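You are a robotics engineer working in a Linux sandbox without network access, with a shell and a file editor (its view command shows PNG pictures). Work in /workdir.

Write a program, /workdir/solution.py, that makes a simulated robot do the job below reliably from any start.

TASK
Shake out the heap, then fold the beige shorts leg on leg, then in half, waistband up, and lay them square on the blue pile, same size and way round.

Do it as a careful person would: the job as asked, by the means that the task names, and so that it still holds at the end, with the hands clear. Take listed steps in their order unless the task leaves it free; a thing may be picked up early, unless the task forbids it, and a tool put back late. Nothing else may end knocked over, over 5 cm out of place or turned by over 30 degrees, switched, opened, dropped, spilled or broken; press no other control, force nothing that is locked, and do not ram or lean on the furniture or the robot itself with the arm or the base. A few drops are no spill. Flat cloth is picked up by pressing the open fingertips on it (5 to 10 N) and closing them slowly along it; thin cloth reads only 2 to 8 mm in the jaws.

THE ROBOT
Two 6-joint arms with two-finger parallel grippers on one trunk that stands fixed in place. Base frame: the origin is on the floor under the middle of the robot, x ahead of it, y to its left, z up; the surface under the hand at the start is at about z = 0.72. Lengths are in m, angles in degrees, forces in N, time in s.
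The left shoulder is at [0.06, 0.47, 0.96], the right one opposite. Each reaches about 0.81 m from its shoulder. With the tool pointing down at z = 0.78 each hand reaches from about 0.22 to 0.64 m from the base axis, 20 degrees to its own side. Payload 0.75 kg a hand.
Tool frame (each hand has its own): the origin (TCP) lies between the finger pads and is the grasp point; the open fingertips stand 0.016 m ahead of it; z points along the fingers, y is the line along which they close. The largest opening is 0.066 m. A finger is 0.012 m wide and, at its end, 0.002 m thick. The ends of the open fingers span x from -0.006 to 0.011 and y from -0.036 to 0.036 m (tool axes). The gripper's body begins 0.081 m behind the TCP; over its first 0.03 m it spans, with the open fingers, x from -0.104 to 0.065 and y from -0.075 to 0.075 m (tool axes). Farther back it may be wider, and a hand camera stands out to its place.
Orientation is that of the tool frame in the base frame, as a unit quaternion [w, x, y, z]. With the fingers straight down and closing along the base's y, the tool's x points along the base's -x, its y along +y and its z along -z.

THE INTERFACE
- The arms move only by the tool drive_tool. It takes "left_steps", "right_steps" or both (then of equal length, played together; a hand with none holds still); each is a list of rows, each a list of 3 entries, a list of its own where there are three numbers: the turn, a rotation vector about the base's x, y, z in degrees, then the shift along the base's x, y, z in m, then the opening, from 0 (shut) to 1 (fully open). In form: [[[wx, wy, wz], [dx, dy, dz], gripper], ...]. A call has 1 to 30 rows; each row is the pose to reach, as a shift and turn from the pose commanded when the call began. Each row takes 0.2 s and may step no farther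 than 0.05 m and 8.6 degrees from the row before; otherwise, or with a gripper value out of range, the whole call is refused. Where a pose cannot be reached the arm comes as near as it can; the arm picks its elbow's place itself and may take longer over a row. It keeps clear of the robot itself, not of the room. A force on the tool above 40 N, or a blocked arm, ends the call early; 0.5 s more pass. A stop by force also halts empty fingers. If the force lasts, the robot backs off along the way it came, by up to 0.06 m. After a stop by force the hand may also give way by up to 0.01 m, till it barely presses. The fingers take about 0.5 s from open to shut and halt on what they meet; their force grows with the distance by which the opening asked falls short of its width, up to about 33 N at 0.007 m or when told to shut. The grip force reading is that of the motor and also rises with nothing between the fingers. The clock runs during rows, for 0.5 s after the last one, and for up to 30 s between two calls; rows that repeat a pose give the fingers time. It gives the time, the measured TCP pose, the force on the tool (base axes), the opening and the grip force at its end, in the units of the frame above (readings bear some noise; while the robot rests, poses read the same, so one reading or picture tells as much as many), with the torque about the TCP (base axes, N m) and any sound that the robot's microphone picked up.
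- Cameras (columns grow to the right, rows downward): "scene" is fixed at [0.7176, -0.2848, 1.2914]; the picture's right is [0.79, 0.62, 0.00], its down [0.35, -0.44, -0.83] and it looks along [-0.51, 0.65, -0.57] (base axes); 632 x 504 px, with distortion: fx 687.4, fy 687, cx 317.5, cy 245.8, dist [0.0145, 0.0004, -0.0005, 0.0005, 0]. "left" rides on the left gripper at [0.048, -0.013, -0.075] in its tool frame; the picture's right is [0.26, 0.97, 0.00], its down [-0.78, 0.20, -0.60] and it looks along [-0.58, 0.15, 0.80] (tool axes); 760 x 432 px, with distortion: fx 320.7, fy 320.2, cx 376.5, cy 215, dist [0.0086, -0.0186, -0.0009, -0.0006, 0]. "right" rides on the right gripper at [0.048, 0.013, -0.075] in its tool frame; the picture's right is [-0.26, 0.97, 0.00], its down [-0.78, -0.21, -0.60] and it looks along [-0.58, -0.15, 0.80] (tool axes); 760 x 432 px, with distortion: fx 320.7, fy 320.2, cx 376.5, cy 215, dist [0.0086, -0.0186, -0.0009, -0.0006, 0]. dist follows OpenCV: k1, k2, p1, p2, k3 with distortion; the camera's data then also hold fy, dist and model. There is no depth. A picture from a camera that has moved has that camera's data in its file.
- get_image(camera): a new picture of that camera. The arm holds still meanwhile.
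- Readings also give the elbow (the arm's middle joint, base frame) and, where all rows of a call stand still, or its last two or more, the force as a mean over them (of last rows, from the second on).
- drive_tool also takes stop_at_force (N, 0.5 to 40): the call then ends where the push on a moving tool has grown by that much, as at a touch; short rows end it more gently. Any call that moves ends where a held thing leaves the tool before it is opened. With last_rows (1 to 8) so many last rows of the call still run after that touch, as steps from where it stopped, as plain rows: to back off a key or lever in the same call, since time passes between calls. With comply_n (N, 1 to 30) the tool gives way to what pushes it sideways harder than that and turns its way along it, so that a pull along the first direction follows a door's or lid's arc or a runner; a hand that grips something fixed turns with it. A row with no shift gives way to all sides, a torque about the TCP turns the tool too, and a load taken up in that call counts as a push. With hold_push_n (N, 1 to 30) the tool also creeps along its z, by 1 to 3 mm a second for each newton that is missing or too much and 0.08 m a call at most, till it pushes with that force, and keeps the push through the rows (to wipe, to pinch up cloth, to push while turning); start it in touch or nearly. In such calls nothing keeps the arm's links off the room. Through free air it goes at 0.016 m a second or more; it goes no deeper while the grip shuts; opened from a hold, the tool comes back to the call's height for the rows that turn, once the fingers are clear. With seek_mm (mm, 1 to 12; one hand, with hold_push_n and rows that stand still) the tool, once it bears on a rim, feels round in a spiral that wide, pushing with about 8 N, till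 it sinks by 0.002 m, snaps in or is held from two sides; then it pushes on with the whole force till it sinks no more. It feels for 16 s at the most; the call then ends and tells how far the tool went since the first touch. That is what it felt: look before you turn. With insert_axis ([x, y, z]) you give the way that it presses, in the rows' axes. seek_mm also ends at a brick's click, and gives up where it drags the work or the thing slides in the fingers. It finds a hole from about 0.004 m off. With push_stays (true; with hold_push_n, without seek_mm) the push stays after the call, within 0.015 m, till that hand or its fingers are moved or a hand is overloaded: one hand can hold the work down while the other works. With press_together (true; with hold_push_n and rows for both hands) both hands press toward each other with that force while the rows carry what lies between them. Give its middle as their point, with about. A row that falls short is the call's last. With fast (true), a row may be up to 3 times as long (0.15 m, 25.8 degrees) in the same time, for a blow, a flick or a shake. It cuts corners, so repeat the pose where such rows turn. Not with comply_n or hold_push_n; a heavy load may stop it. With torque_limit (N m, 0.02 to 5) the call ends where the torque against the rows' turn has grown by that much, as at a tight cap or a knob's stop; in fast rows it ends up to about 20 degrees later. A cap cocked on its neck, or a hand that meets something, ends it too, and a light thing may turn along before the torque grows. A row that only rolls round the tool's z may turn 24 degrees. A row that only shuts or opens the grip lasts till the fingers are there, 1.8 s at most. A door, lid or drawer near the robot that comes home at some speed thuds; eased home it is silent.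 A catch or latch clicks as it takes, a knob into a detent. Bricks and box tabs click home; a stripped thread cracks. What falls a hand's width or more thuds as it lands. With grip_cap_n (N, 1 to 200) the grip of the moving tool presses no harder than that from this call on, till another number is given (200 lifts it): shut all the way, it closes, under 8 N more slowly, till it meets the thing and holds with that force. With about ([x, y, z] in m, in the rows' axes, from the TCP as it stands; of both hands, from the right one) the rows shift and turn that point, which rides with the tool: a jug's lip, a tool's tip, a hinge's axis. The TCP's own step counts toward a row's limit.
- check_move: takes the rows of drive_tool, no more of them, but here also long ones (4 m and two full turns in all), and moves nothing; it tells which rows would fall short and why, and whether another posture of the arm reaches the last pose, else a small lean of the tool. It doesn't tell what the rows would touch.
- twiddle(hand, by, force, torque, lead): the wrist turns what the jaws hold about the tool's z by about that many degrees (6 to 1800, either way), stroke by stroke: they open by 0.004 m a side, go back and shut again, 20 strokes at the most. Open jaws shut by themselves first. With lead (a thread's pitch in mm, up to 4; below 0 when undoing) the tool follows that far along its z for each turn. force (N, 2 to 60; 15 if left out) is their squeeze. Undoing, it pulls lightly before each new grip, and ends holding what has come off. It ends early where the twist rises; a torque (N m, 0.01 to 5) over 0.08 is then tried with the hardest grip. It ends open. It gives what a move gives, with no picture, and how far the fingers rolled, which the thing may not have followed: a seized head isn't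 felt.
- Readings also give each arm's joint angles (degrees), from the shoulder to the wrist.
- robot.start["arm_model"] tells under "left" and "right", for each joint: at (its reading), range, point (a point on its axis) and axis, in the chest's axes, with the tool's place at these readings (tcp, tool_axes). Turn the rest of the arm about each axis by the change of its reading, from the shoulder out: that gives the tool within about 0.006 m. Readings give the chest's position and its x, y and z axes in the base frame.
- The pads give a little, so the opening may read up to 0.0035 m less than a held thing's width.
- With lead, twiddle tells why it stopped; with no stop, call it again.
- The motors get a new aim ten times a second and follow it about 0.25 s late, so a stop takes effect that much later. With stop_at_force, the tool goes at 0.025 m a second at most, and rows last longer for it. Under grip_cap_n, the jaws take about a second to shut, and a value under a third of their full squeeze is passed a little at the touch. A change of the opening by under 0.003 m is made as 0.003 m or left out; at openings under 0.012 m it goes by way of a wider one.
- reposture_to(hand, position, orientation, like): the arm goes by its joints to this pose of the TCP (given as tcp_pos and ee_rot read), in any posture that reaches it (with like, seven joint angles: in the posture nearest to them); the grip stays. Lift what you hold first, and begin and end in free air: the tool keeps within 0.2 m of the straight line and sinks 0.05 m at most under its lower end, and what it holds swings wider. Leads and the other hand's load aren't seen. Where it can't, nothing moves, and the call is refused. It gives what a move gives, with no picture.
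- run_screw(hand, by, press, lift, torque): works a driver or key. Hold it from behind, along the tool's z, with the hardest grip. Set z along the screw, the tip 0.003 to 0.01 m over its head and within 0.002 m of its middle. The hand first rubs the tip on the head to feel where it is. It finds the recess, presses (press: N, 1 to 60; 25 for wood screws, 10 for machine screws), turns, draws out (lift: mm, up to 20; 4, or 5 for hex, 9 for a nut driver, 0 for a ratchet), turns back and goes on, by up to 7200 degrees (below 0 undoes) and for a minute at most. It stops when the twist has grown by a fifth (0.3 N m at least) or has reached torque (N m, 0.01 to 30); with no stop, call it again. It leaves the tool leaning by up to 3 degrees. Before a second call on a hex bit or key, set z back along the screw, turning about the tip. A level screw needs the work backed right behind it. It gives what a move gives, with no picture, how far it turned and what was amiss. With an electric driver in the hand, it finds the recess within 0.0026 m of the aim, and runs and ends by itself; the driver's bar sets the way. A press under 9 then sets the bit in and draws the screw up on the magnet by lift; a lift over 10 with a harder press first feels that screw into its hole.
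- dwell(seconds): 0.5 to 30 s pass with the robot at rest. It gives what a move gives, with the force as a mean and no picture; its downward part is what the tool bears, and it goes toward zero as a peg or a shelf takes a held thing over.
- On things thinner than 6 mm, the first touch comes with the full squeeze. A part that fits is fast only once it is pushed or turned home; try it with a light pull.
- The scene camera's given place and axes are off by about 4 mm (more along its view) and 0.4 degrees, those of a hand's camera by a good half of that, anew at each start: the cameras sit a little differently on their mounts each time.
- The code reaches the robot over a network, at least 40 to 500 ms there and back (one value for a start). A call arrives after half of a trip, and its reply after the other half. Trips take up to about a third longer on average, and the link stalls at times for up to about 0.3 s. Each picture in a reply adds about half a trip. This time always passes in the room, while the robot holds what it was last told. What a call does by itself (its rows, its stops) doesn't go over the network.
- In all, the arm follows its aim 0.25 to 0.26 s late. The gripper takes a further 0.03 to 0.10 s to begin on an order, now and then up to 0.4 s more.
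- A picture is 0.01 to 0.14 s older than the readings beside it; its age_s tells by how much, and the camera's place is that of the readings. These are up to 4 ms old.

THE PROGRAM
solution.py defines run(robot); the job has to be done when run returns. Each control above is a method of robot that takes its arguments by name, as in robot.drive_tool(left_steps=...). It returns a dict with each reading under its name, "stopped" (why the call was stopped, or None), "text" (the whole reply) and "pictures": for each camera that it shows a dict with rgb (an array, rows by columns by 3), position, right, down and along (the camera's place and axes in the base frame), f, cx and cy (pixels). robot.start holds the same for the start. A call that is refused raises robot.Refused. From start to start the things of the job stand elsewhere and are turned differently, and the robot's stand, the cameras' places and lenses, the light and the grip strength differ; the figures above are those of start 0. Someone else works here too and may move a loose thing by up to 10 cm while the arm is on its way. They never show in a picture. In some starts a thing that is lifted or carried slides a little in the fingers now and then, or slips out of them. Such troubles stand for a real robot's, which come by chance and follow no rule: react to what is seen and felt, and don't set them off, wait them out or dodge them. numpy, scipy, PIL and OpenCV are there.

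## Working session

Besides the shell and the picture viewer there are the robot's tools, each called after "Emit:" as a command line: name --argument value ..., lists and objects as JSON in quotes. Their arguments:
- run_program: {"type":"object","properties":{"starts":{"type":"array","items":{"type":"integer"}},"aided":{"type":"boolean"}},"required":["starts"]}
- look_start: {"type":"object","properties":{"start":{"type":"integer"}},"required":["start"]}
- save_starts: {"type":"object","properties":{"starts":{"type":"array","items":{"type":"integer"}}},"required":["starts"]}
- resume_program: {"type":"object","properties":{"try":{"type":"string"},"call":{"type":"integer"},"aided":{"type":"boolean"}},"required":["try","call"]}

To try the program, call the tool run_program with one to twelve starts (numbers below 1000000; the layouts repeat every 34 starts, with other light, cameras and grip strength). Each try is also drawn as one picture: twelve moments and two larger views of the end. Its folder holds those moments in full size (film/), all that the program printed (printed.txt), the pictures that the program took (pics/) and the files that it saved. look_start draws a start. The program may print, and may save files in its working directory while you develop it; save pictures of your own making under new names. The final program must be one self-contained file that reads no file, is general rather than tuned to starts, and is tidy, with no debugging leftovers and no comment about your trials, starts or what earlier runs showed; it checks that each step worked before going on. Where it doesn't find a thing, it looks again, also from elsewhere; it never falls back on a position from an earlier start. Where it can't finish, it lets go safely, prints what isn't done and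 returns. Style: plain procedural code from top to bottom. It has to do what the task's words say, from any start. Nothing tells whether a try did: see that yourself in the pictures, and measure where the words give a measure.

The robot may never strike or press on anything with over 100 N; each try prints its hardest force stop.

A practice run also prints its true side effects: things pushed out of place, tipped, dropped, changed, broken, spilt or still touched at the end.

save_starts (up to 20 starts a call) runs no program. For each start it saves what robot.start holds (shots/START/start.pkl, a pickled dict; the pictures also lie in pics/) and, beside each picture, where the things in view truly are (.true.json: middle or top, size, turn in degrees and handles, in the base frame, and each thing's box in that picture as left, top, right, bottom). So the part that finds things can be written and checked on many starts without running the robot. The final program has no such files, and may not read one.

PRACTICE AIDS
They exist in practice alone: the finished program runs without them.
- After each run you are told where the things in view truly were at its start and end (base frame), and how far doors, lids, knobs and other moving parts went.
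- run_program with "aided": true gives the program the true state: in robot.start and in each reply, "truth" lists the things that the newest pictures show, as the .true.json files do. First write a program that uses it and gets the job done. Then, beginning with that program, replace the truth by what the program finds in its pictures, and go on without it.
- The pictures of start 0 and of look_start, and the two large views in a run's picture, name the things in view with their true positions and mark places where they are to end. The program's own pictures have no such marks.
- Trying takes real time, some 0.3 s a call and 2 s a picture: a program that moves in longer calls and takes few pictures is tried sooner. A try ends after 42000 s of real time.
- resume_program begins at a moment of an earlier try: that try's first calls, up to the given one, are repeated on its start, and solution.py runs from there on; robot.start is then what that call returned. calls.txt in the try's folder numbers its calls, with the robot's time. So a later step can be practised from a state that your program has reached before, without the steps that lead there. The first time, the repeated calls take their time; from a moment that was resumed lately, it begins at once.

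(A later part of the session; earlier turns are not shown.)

View /workdir/tmp/a.png

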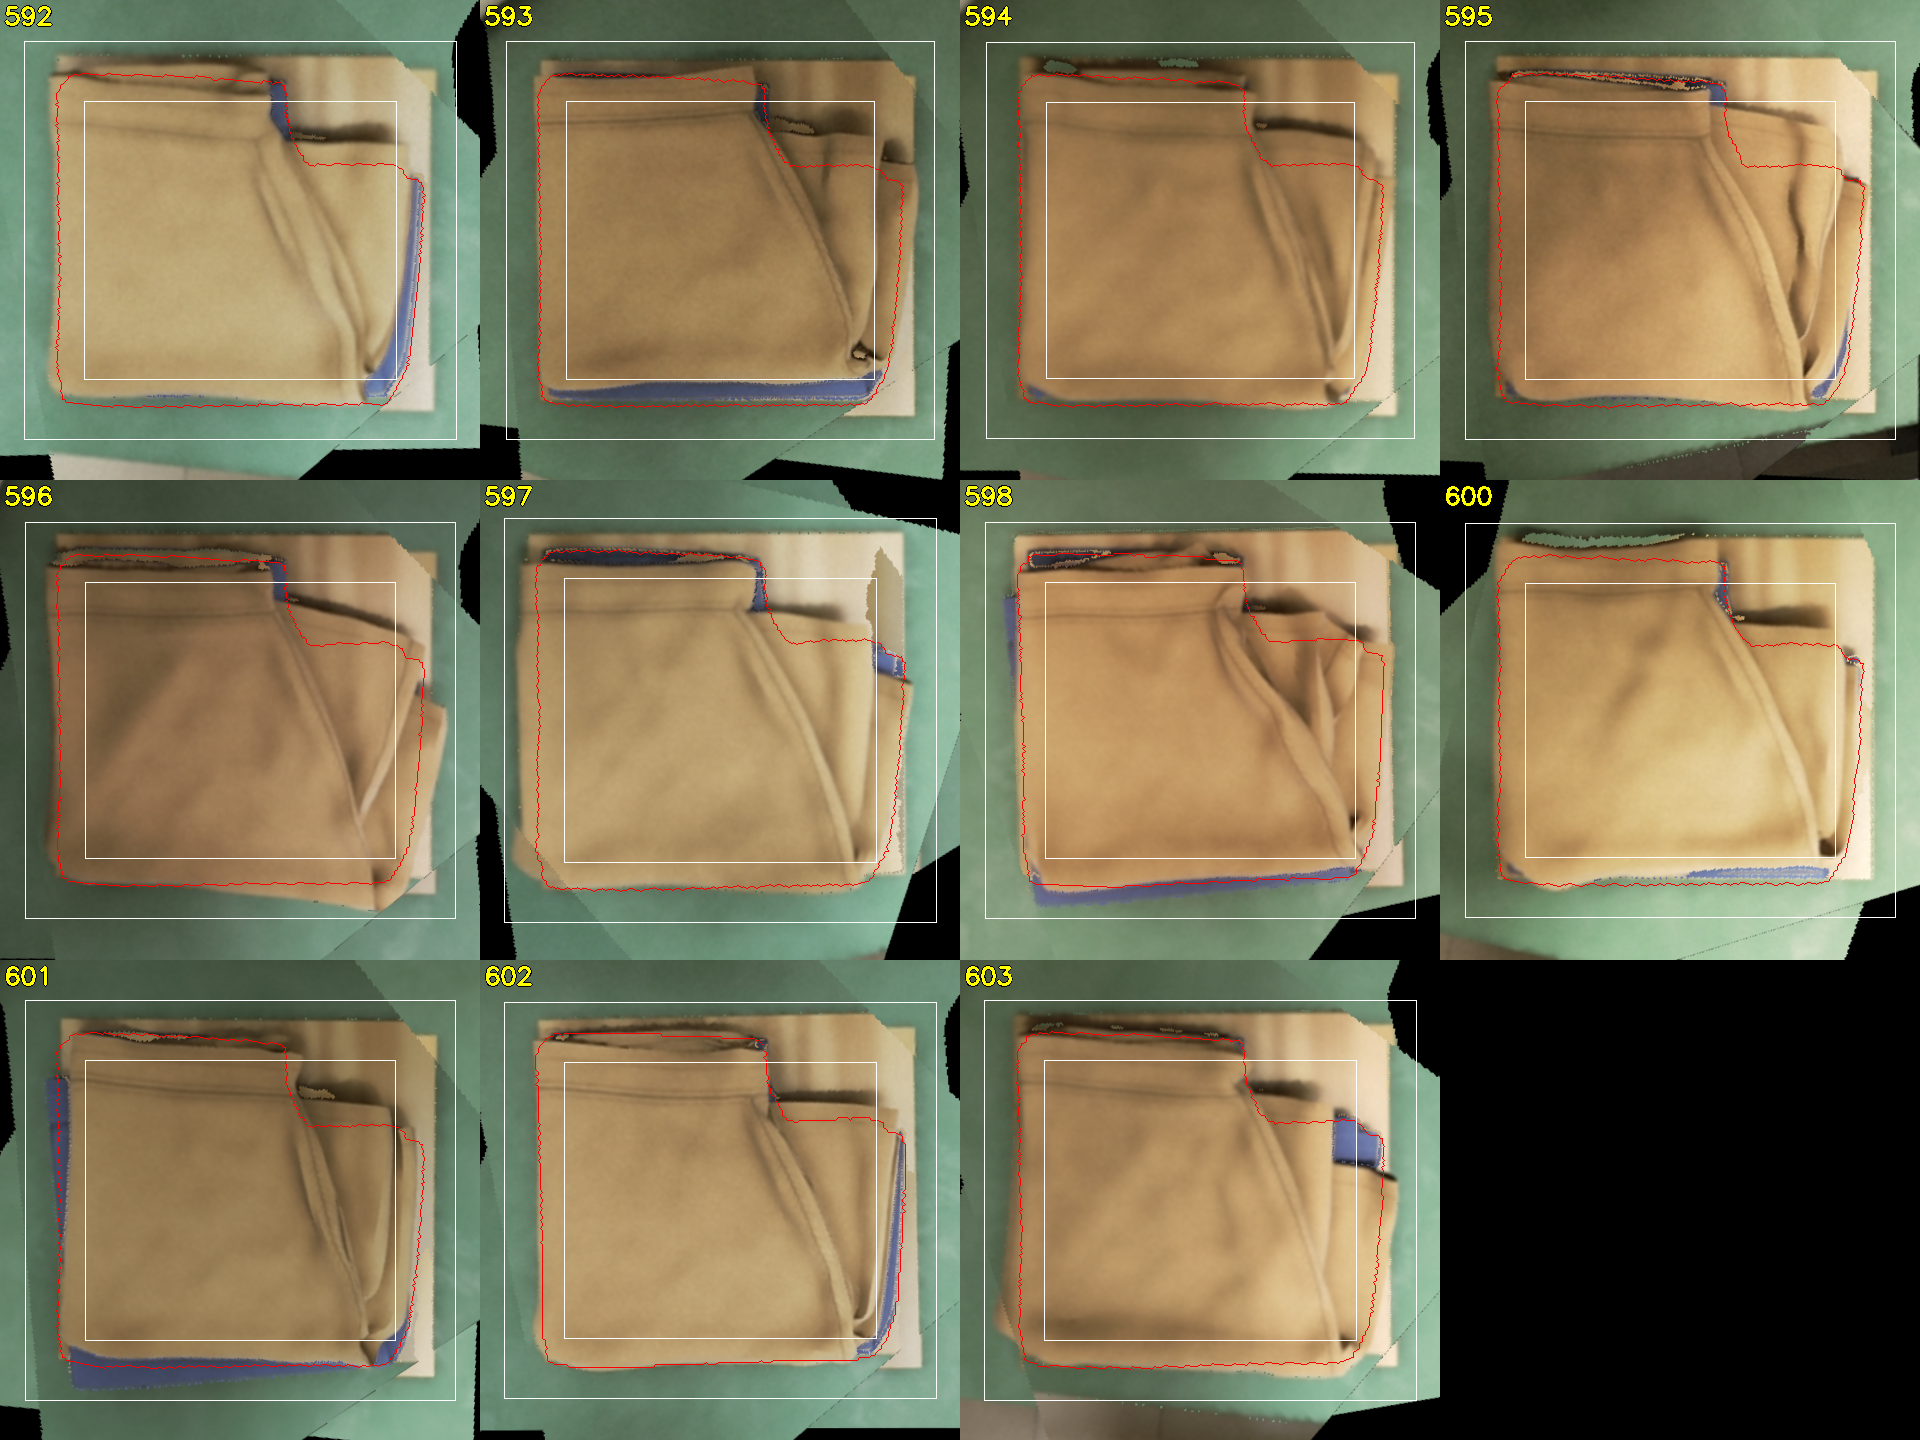

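View /workdir/runs/055_start599/film.png

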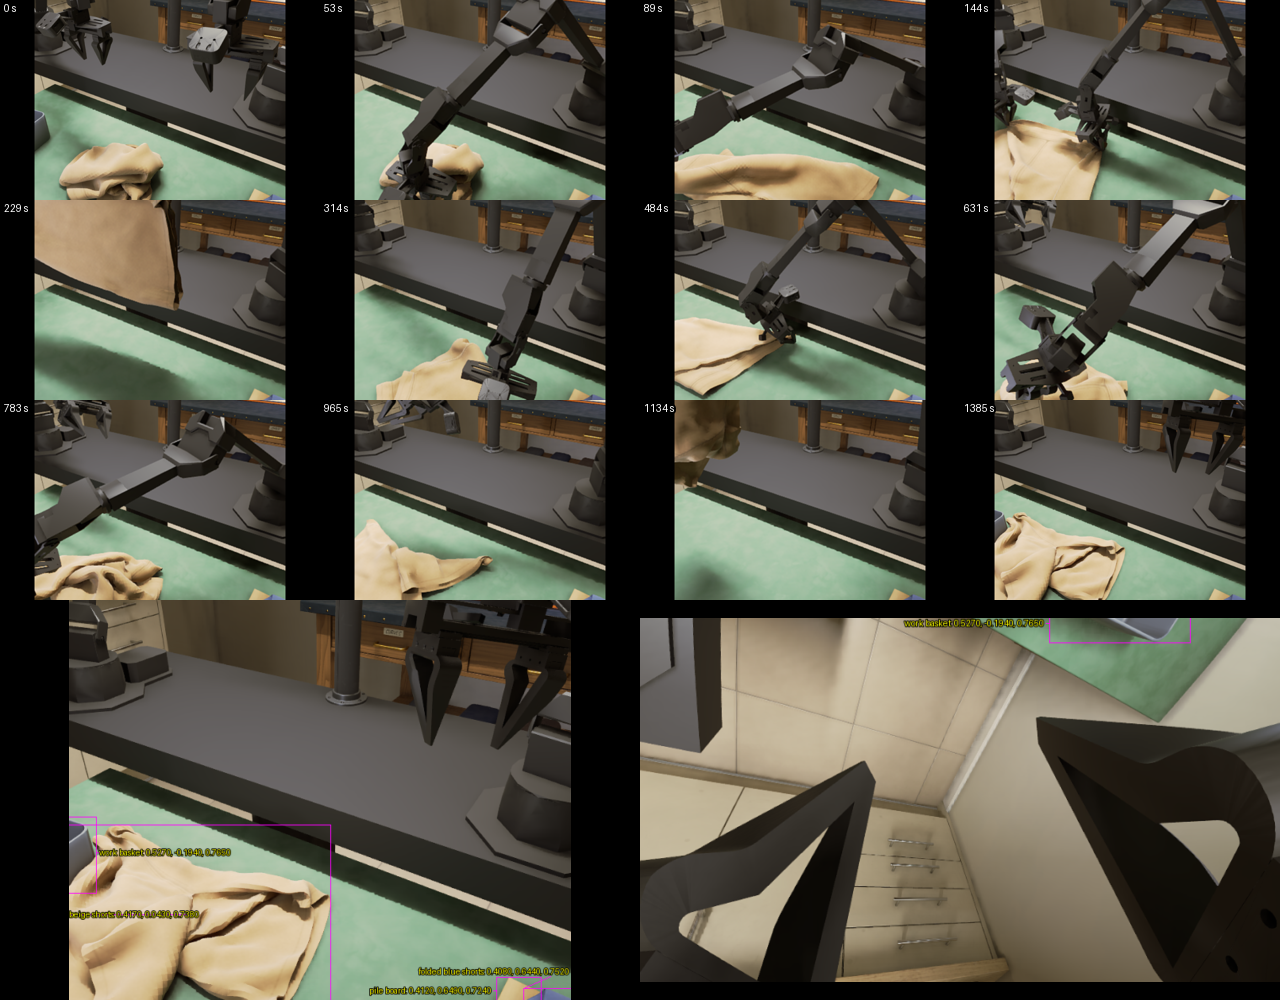

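```bash
cd /workdir/dev; timeout 50 python3 - <<'E'
import glob,cv2,numpy as np
r='/workdir/runs/055_start599/'
L=[l.split() for l in open(r+'calls.txt') if l[0].isdigit()]
I=[l for l in L if 'image' in l[-1]]; F=sorted(glob.glob(r+'pics/*.png'))[3:]
sel=[(l[1],f) for l,f in zip(I,F) if 190<float(l[1])<275][:9]
ims=[cv2.putText(cv2.resize(cv2.imread(f),(640,364)),t+' '+f[-13:],(5,25),0,.8,(0,255,255),2) for t,f in sel]
ims+=[np.zeros_like(ims[0])]*(9-len(ims))
cv2.imwrite('/workdir/tmp/a.png',np.vstack([np.hstack(ims[i:i+3]) for i in(0,3,6)]))
E
```

```text
(no output)
```

View /workdir/tmp/a.png

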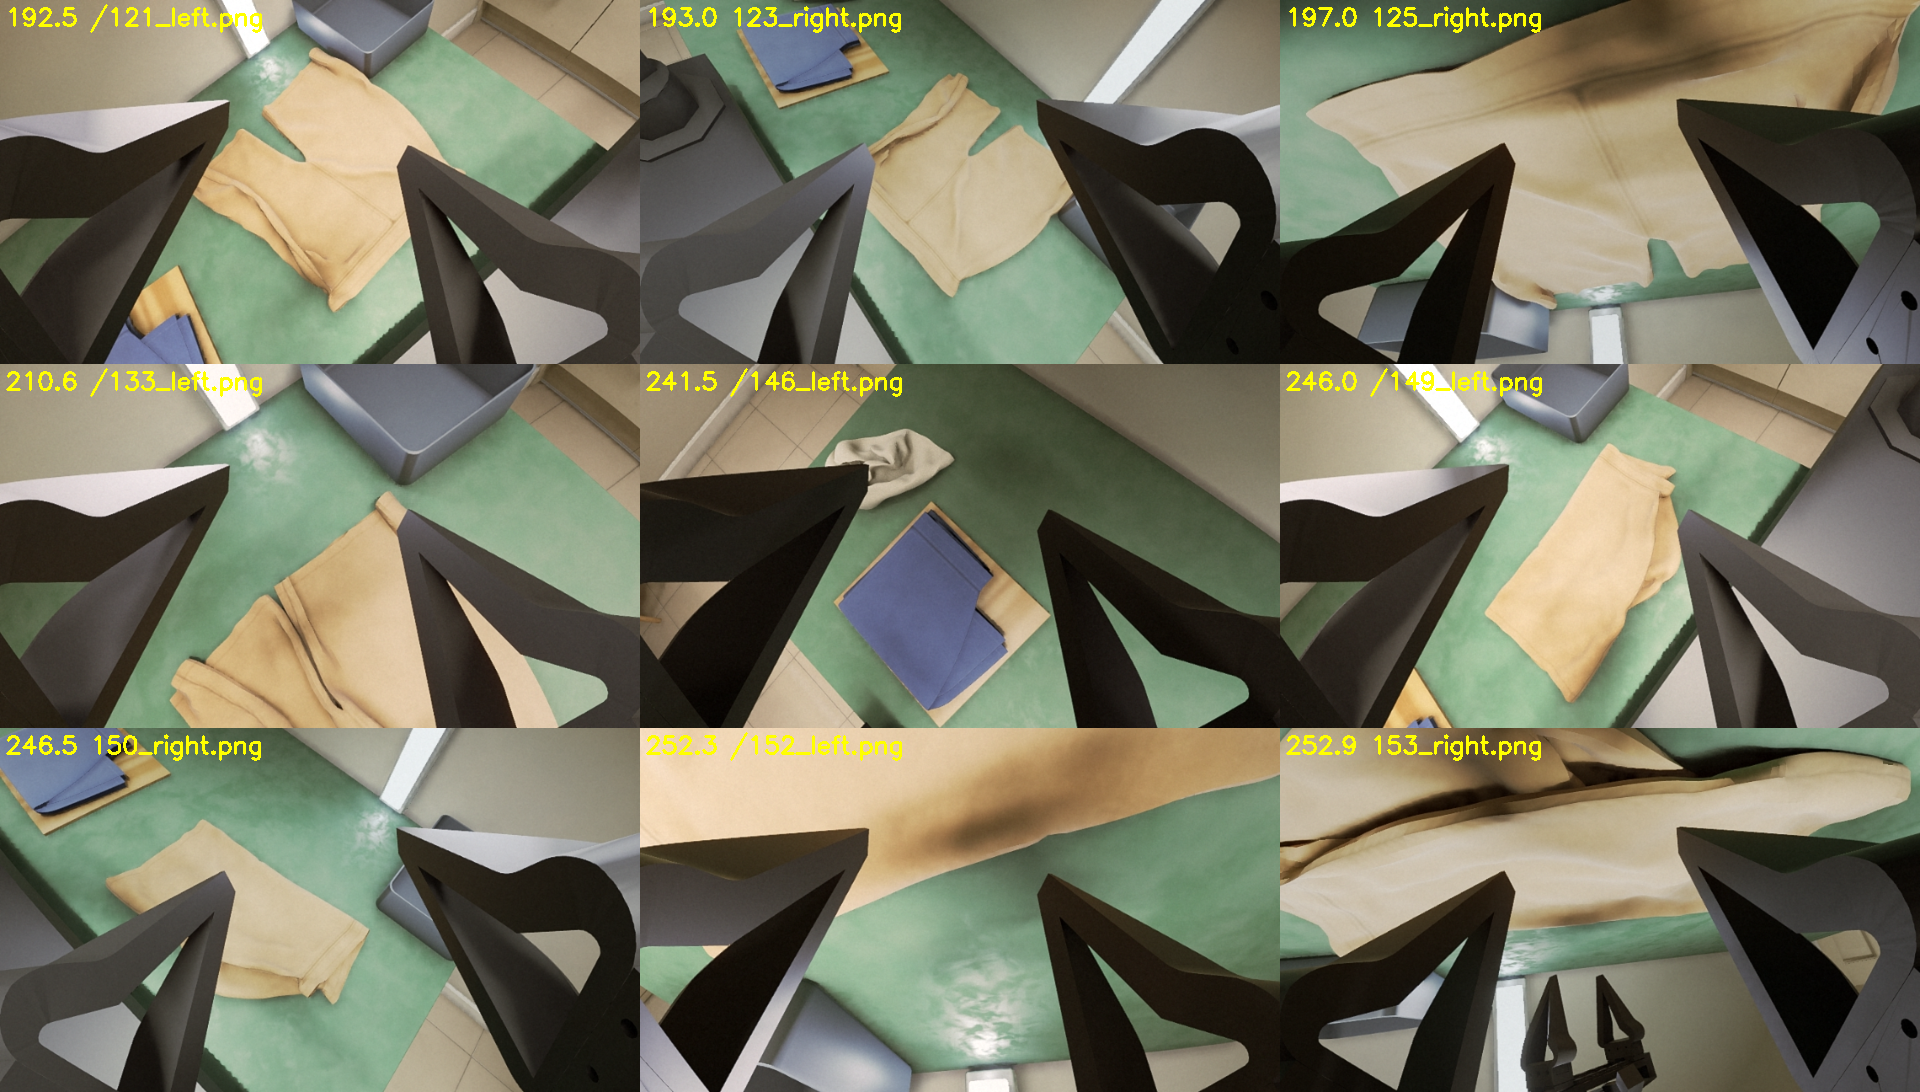

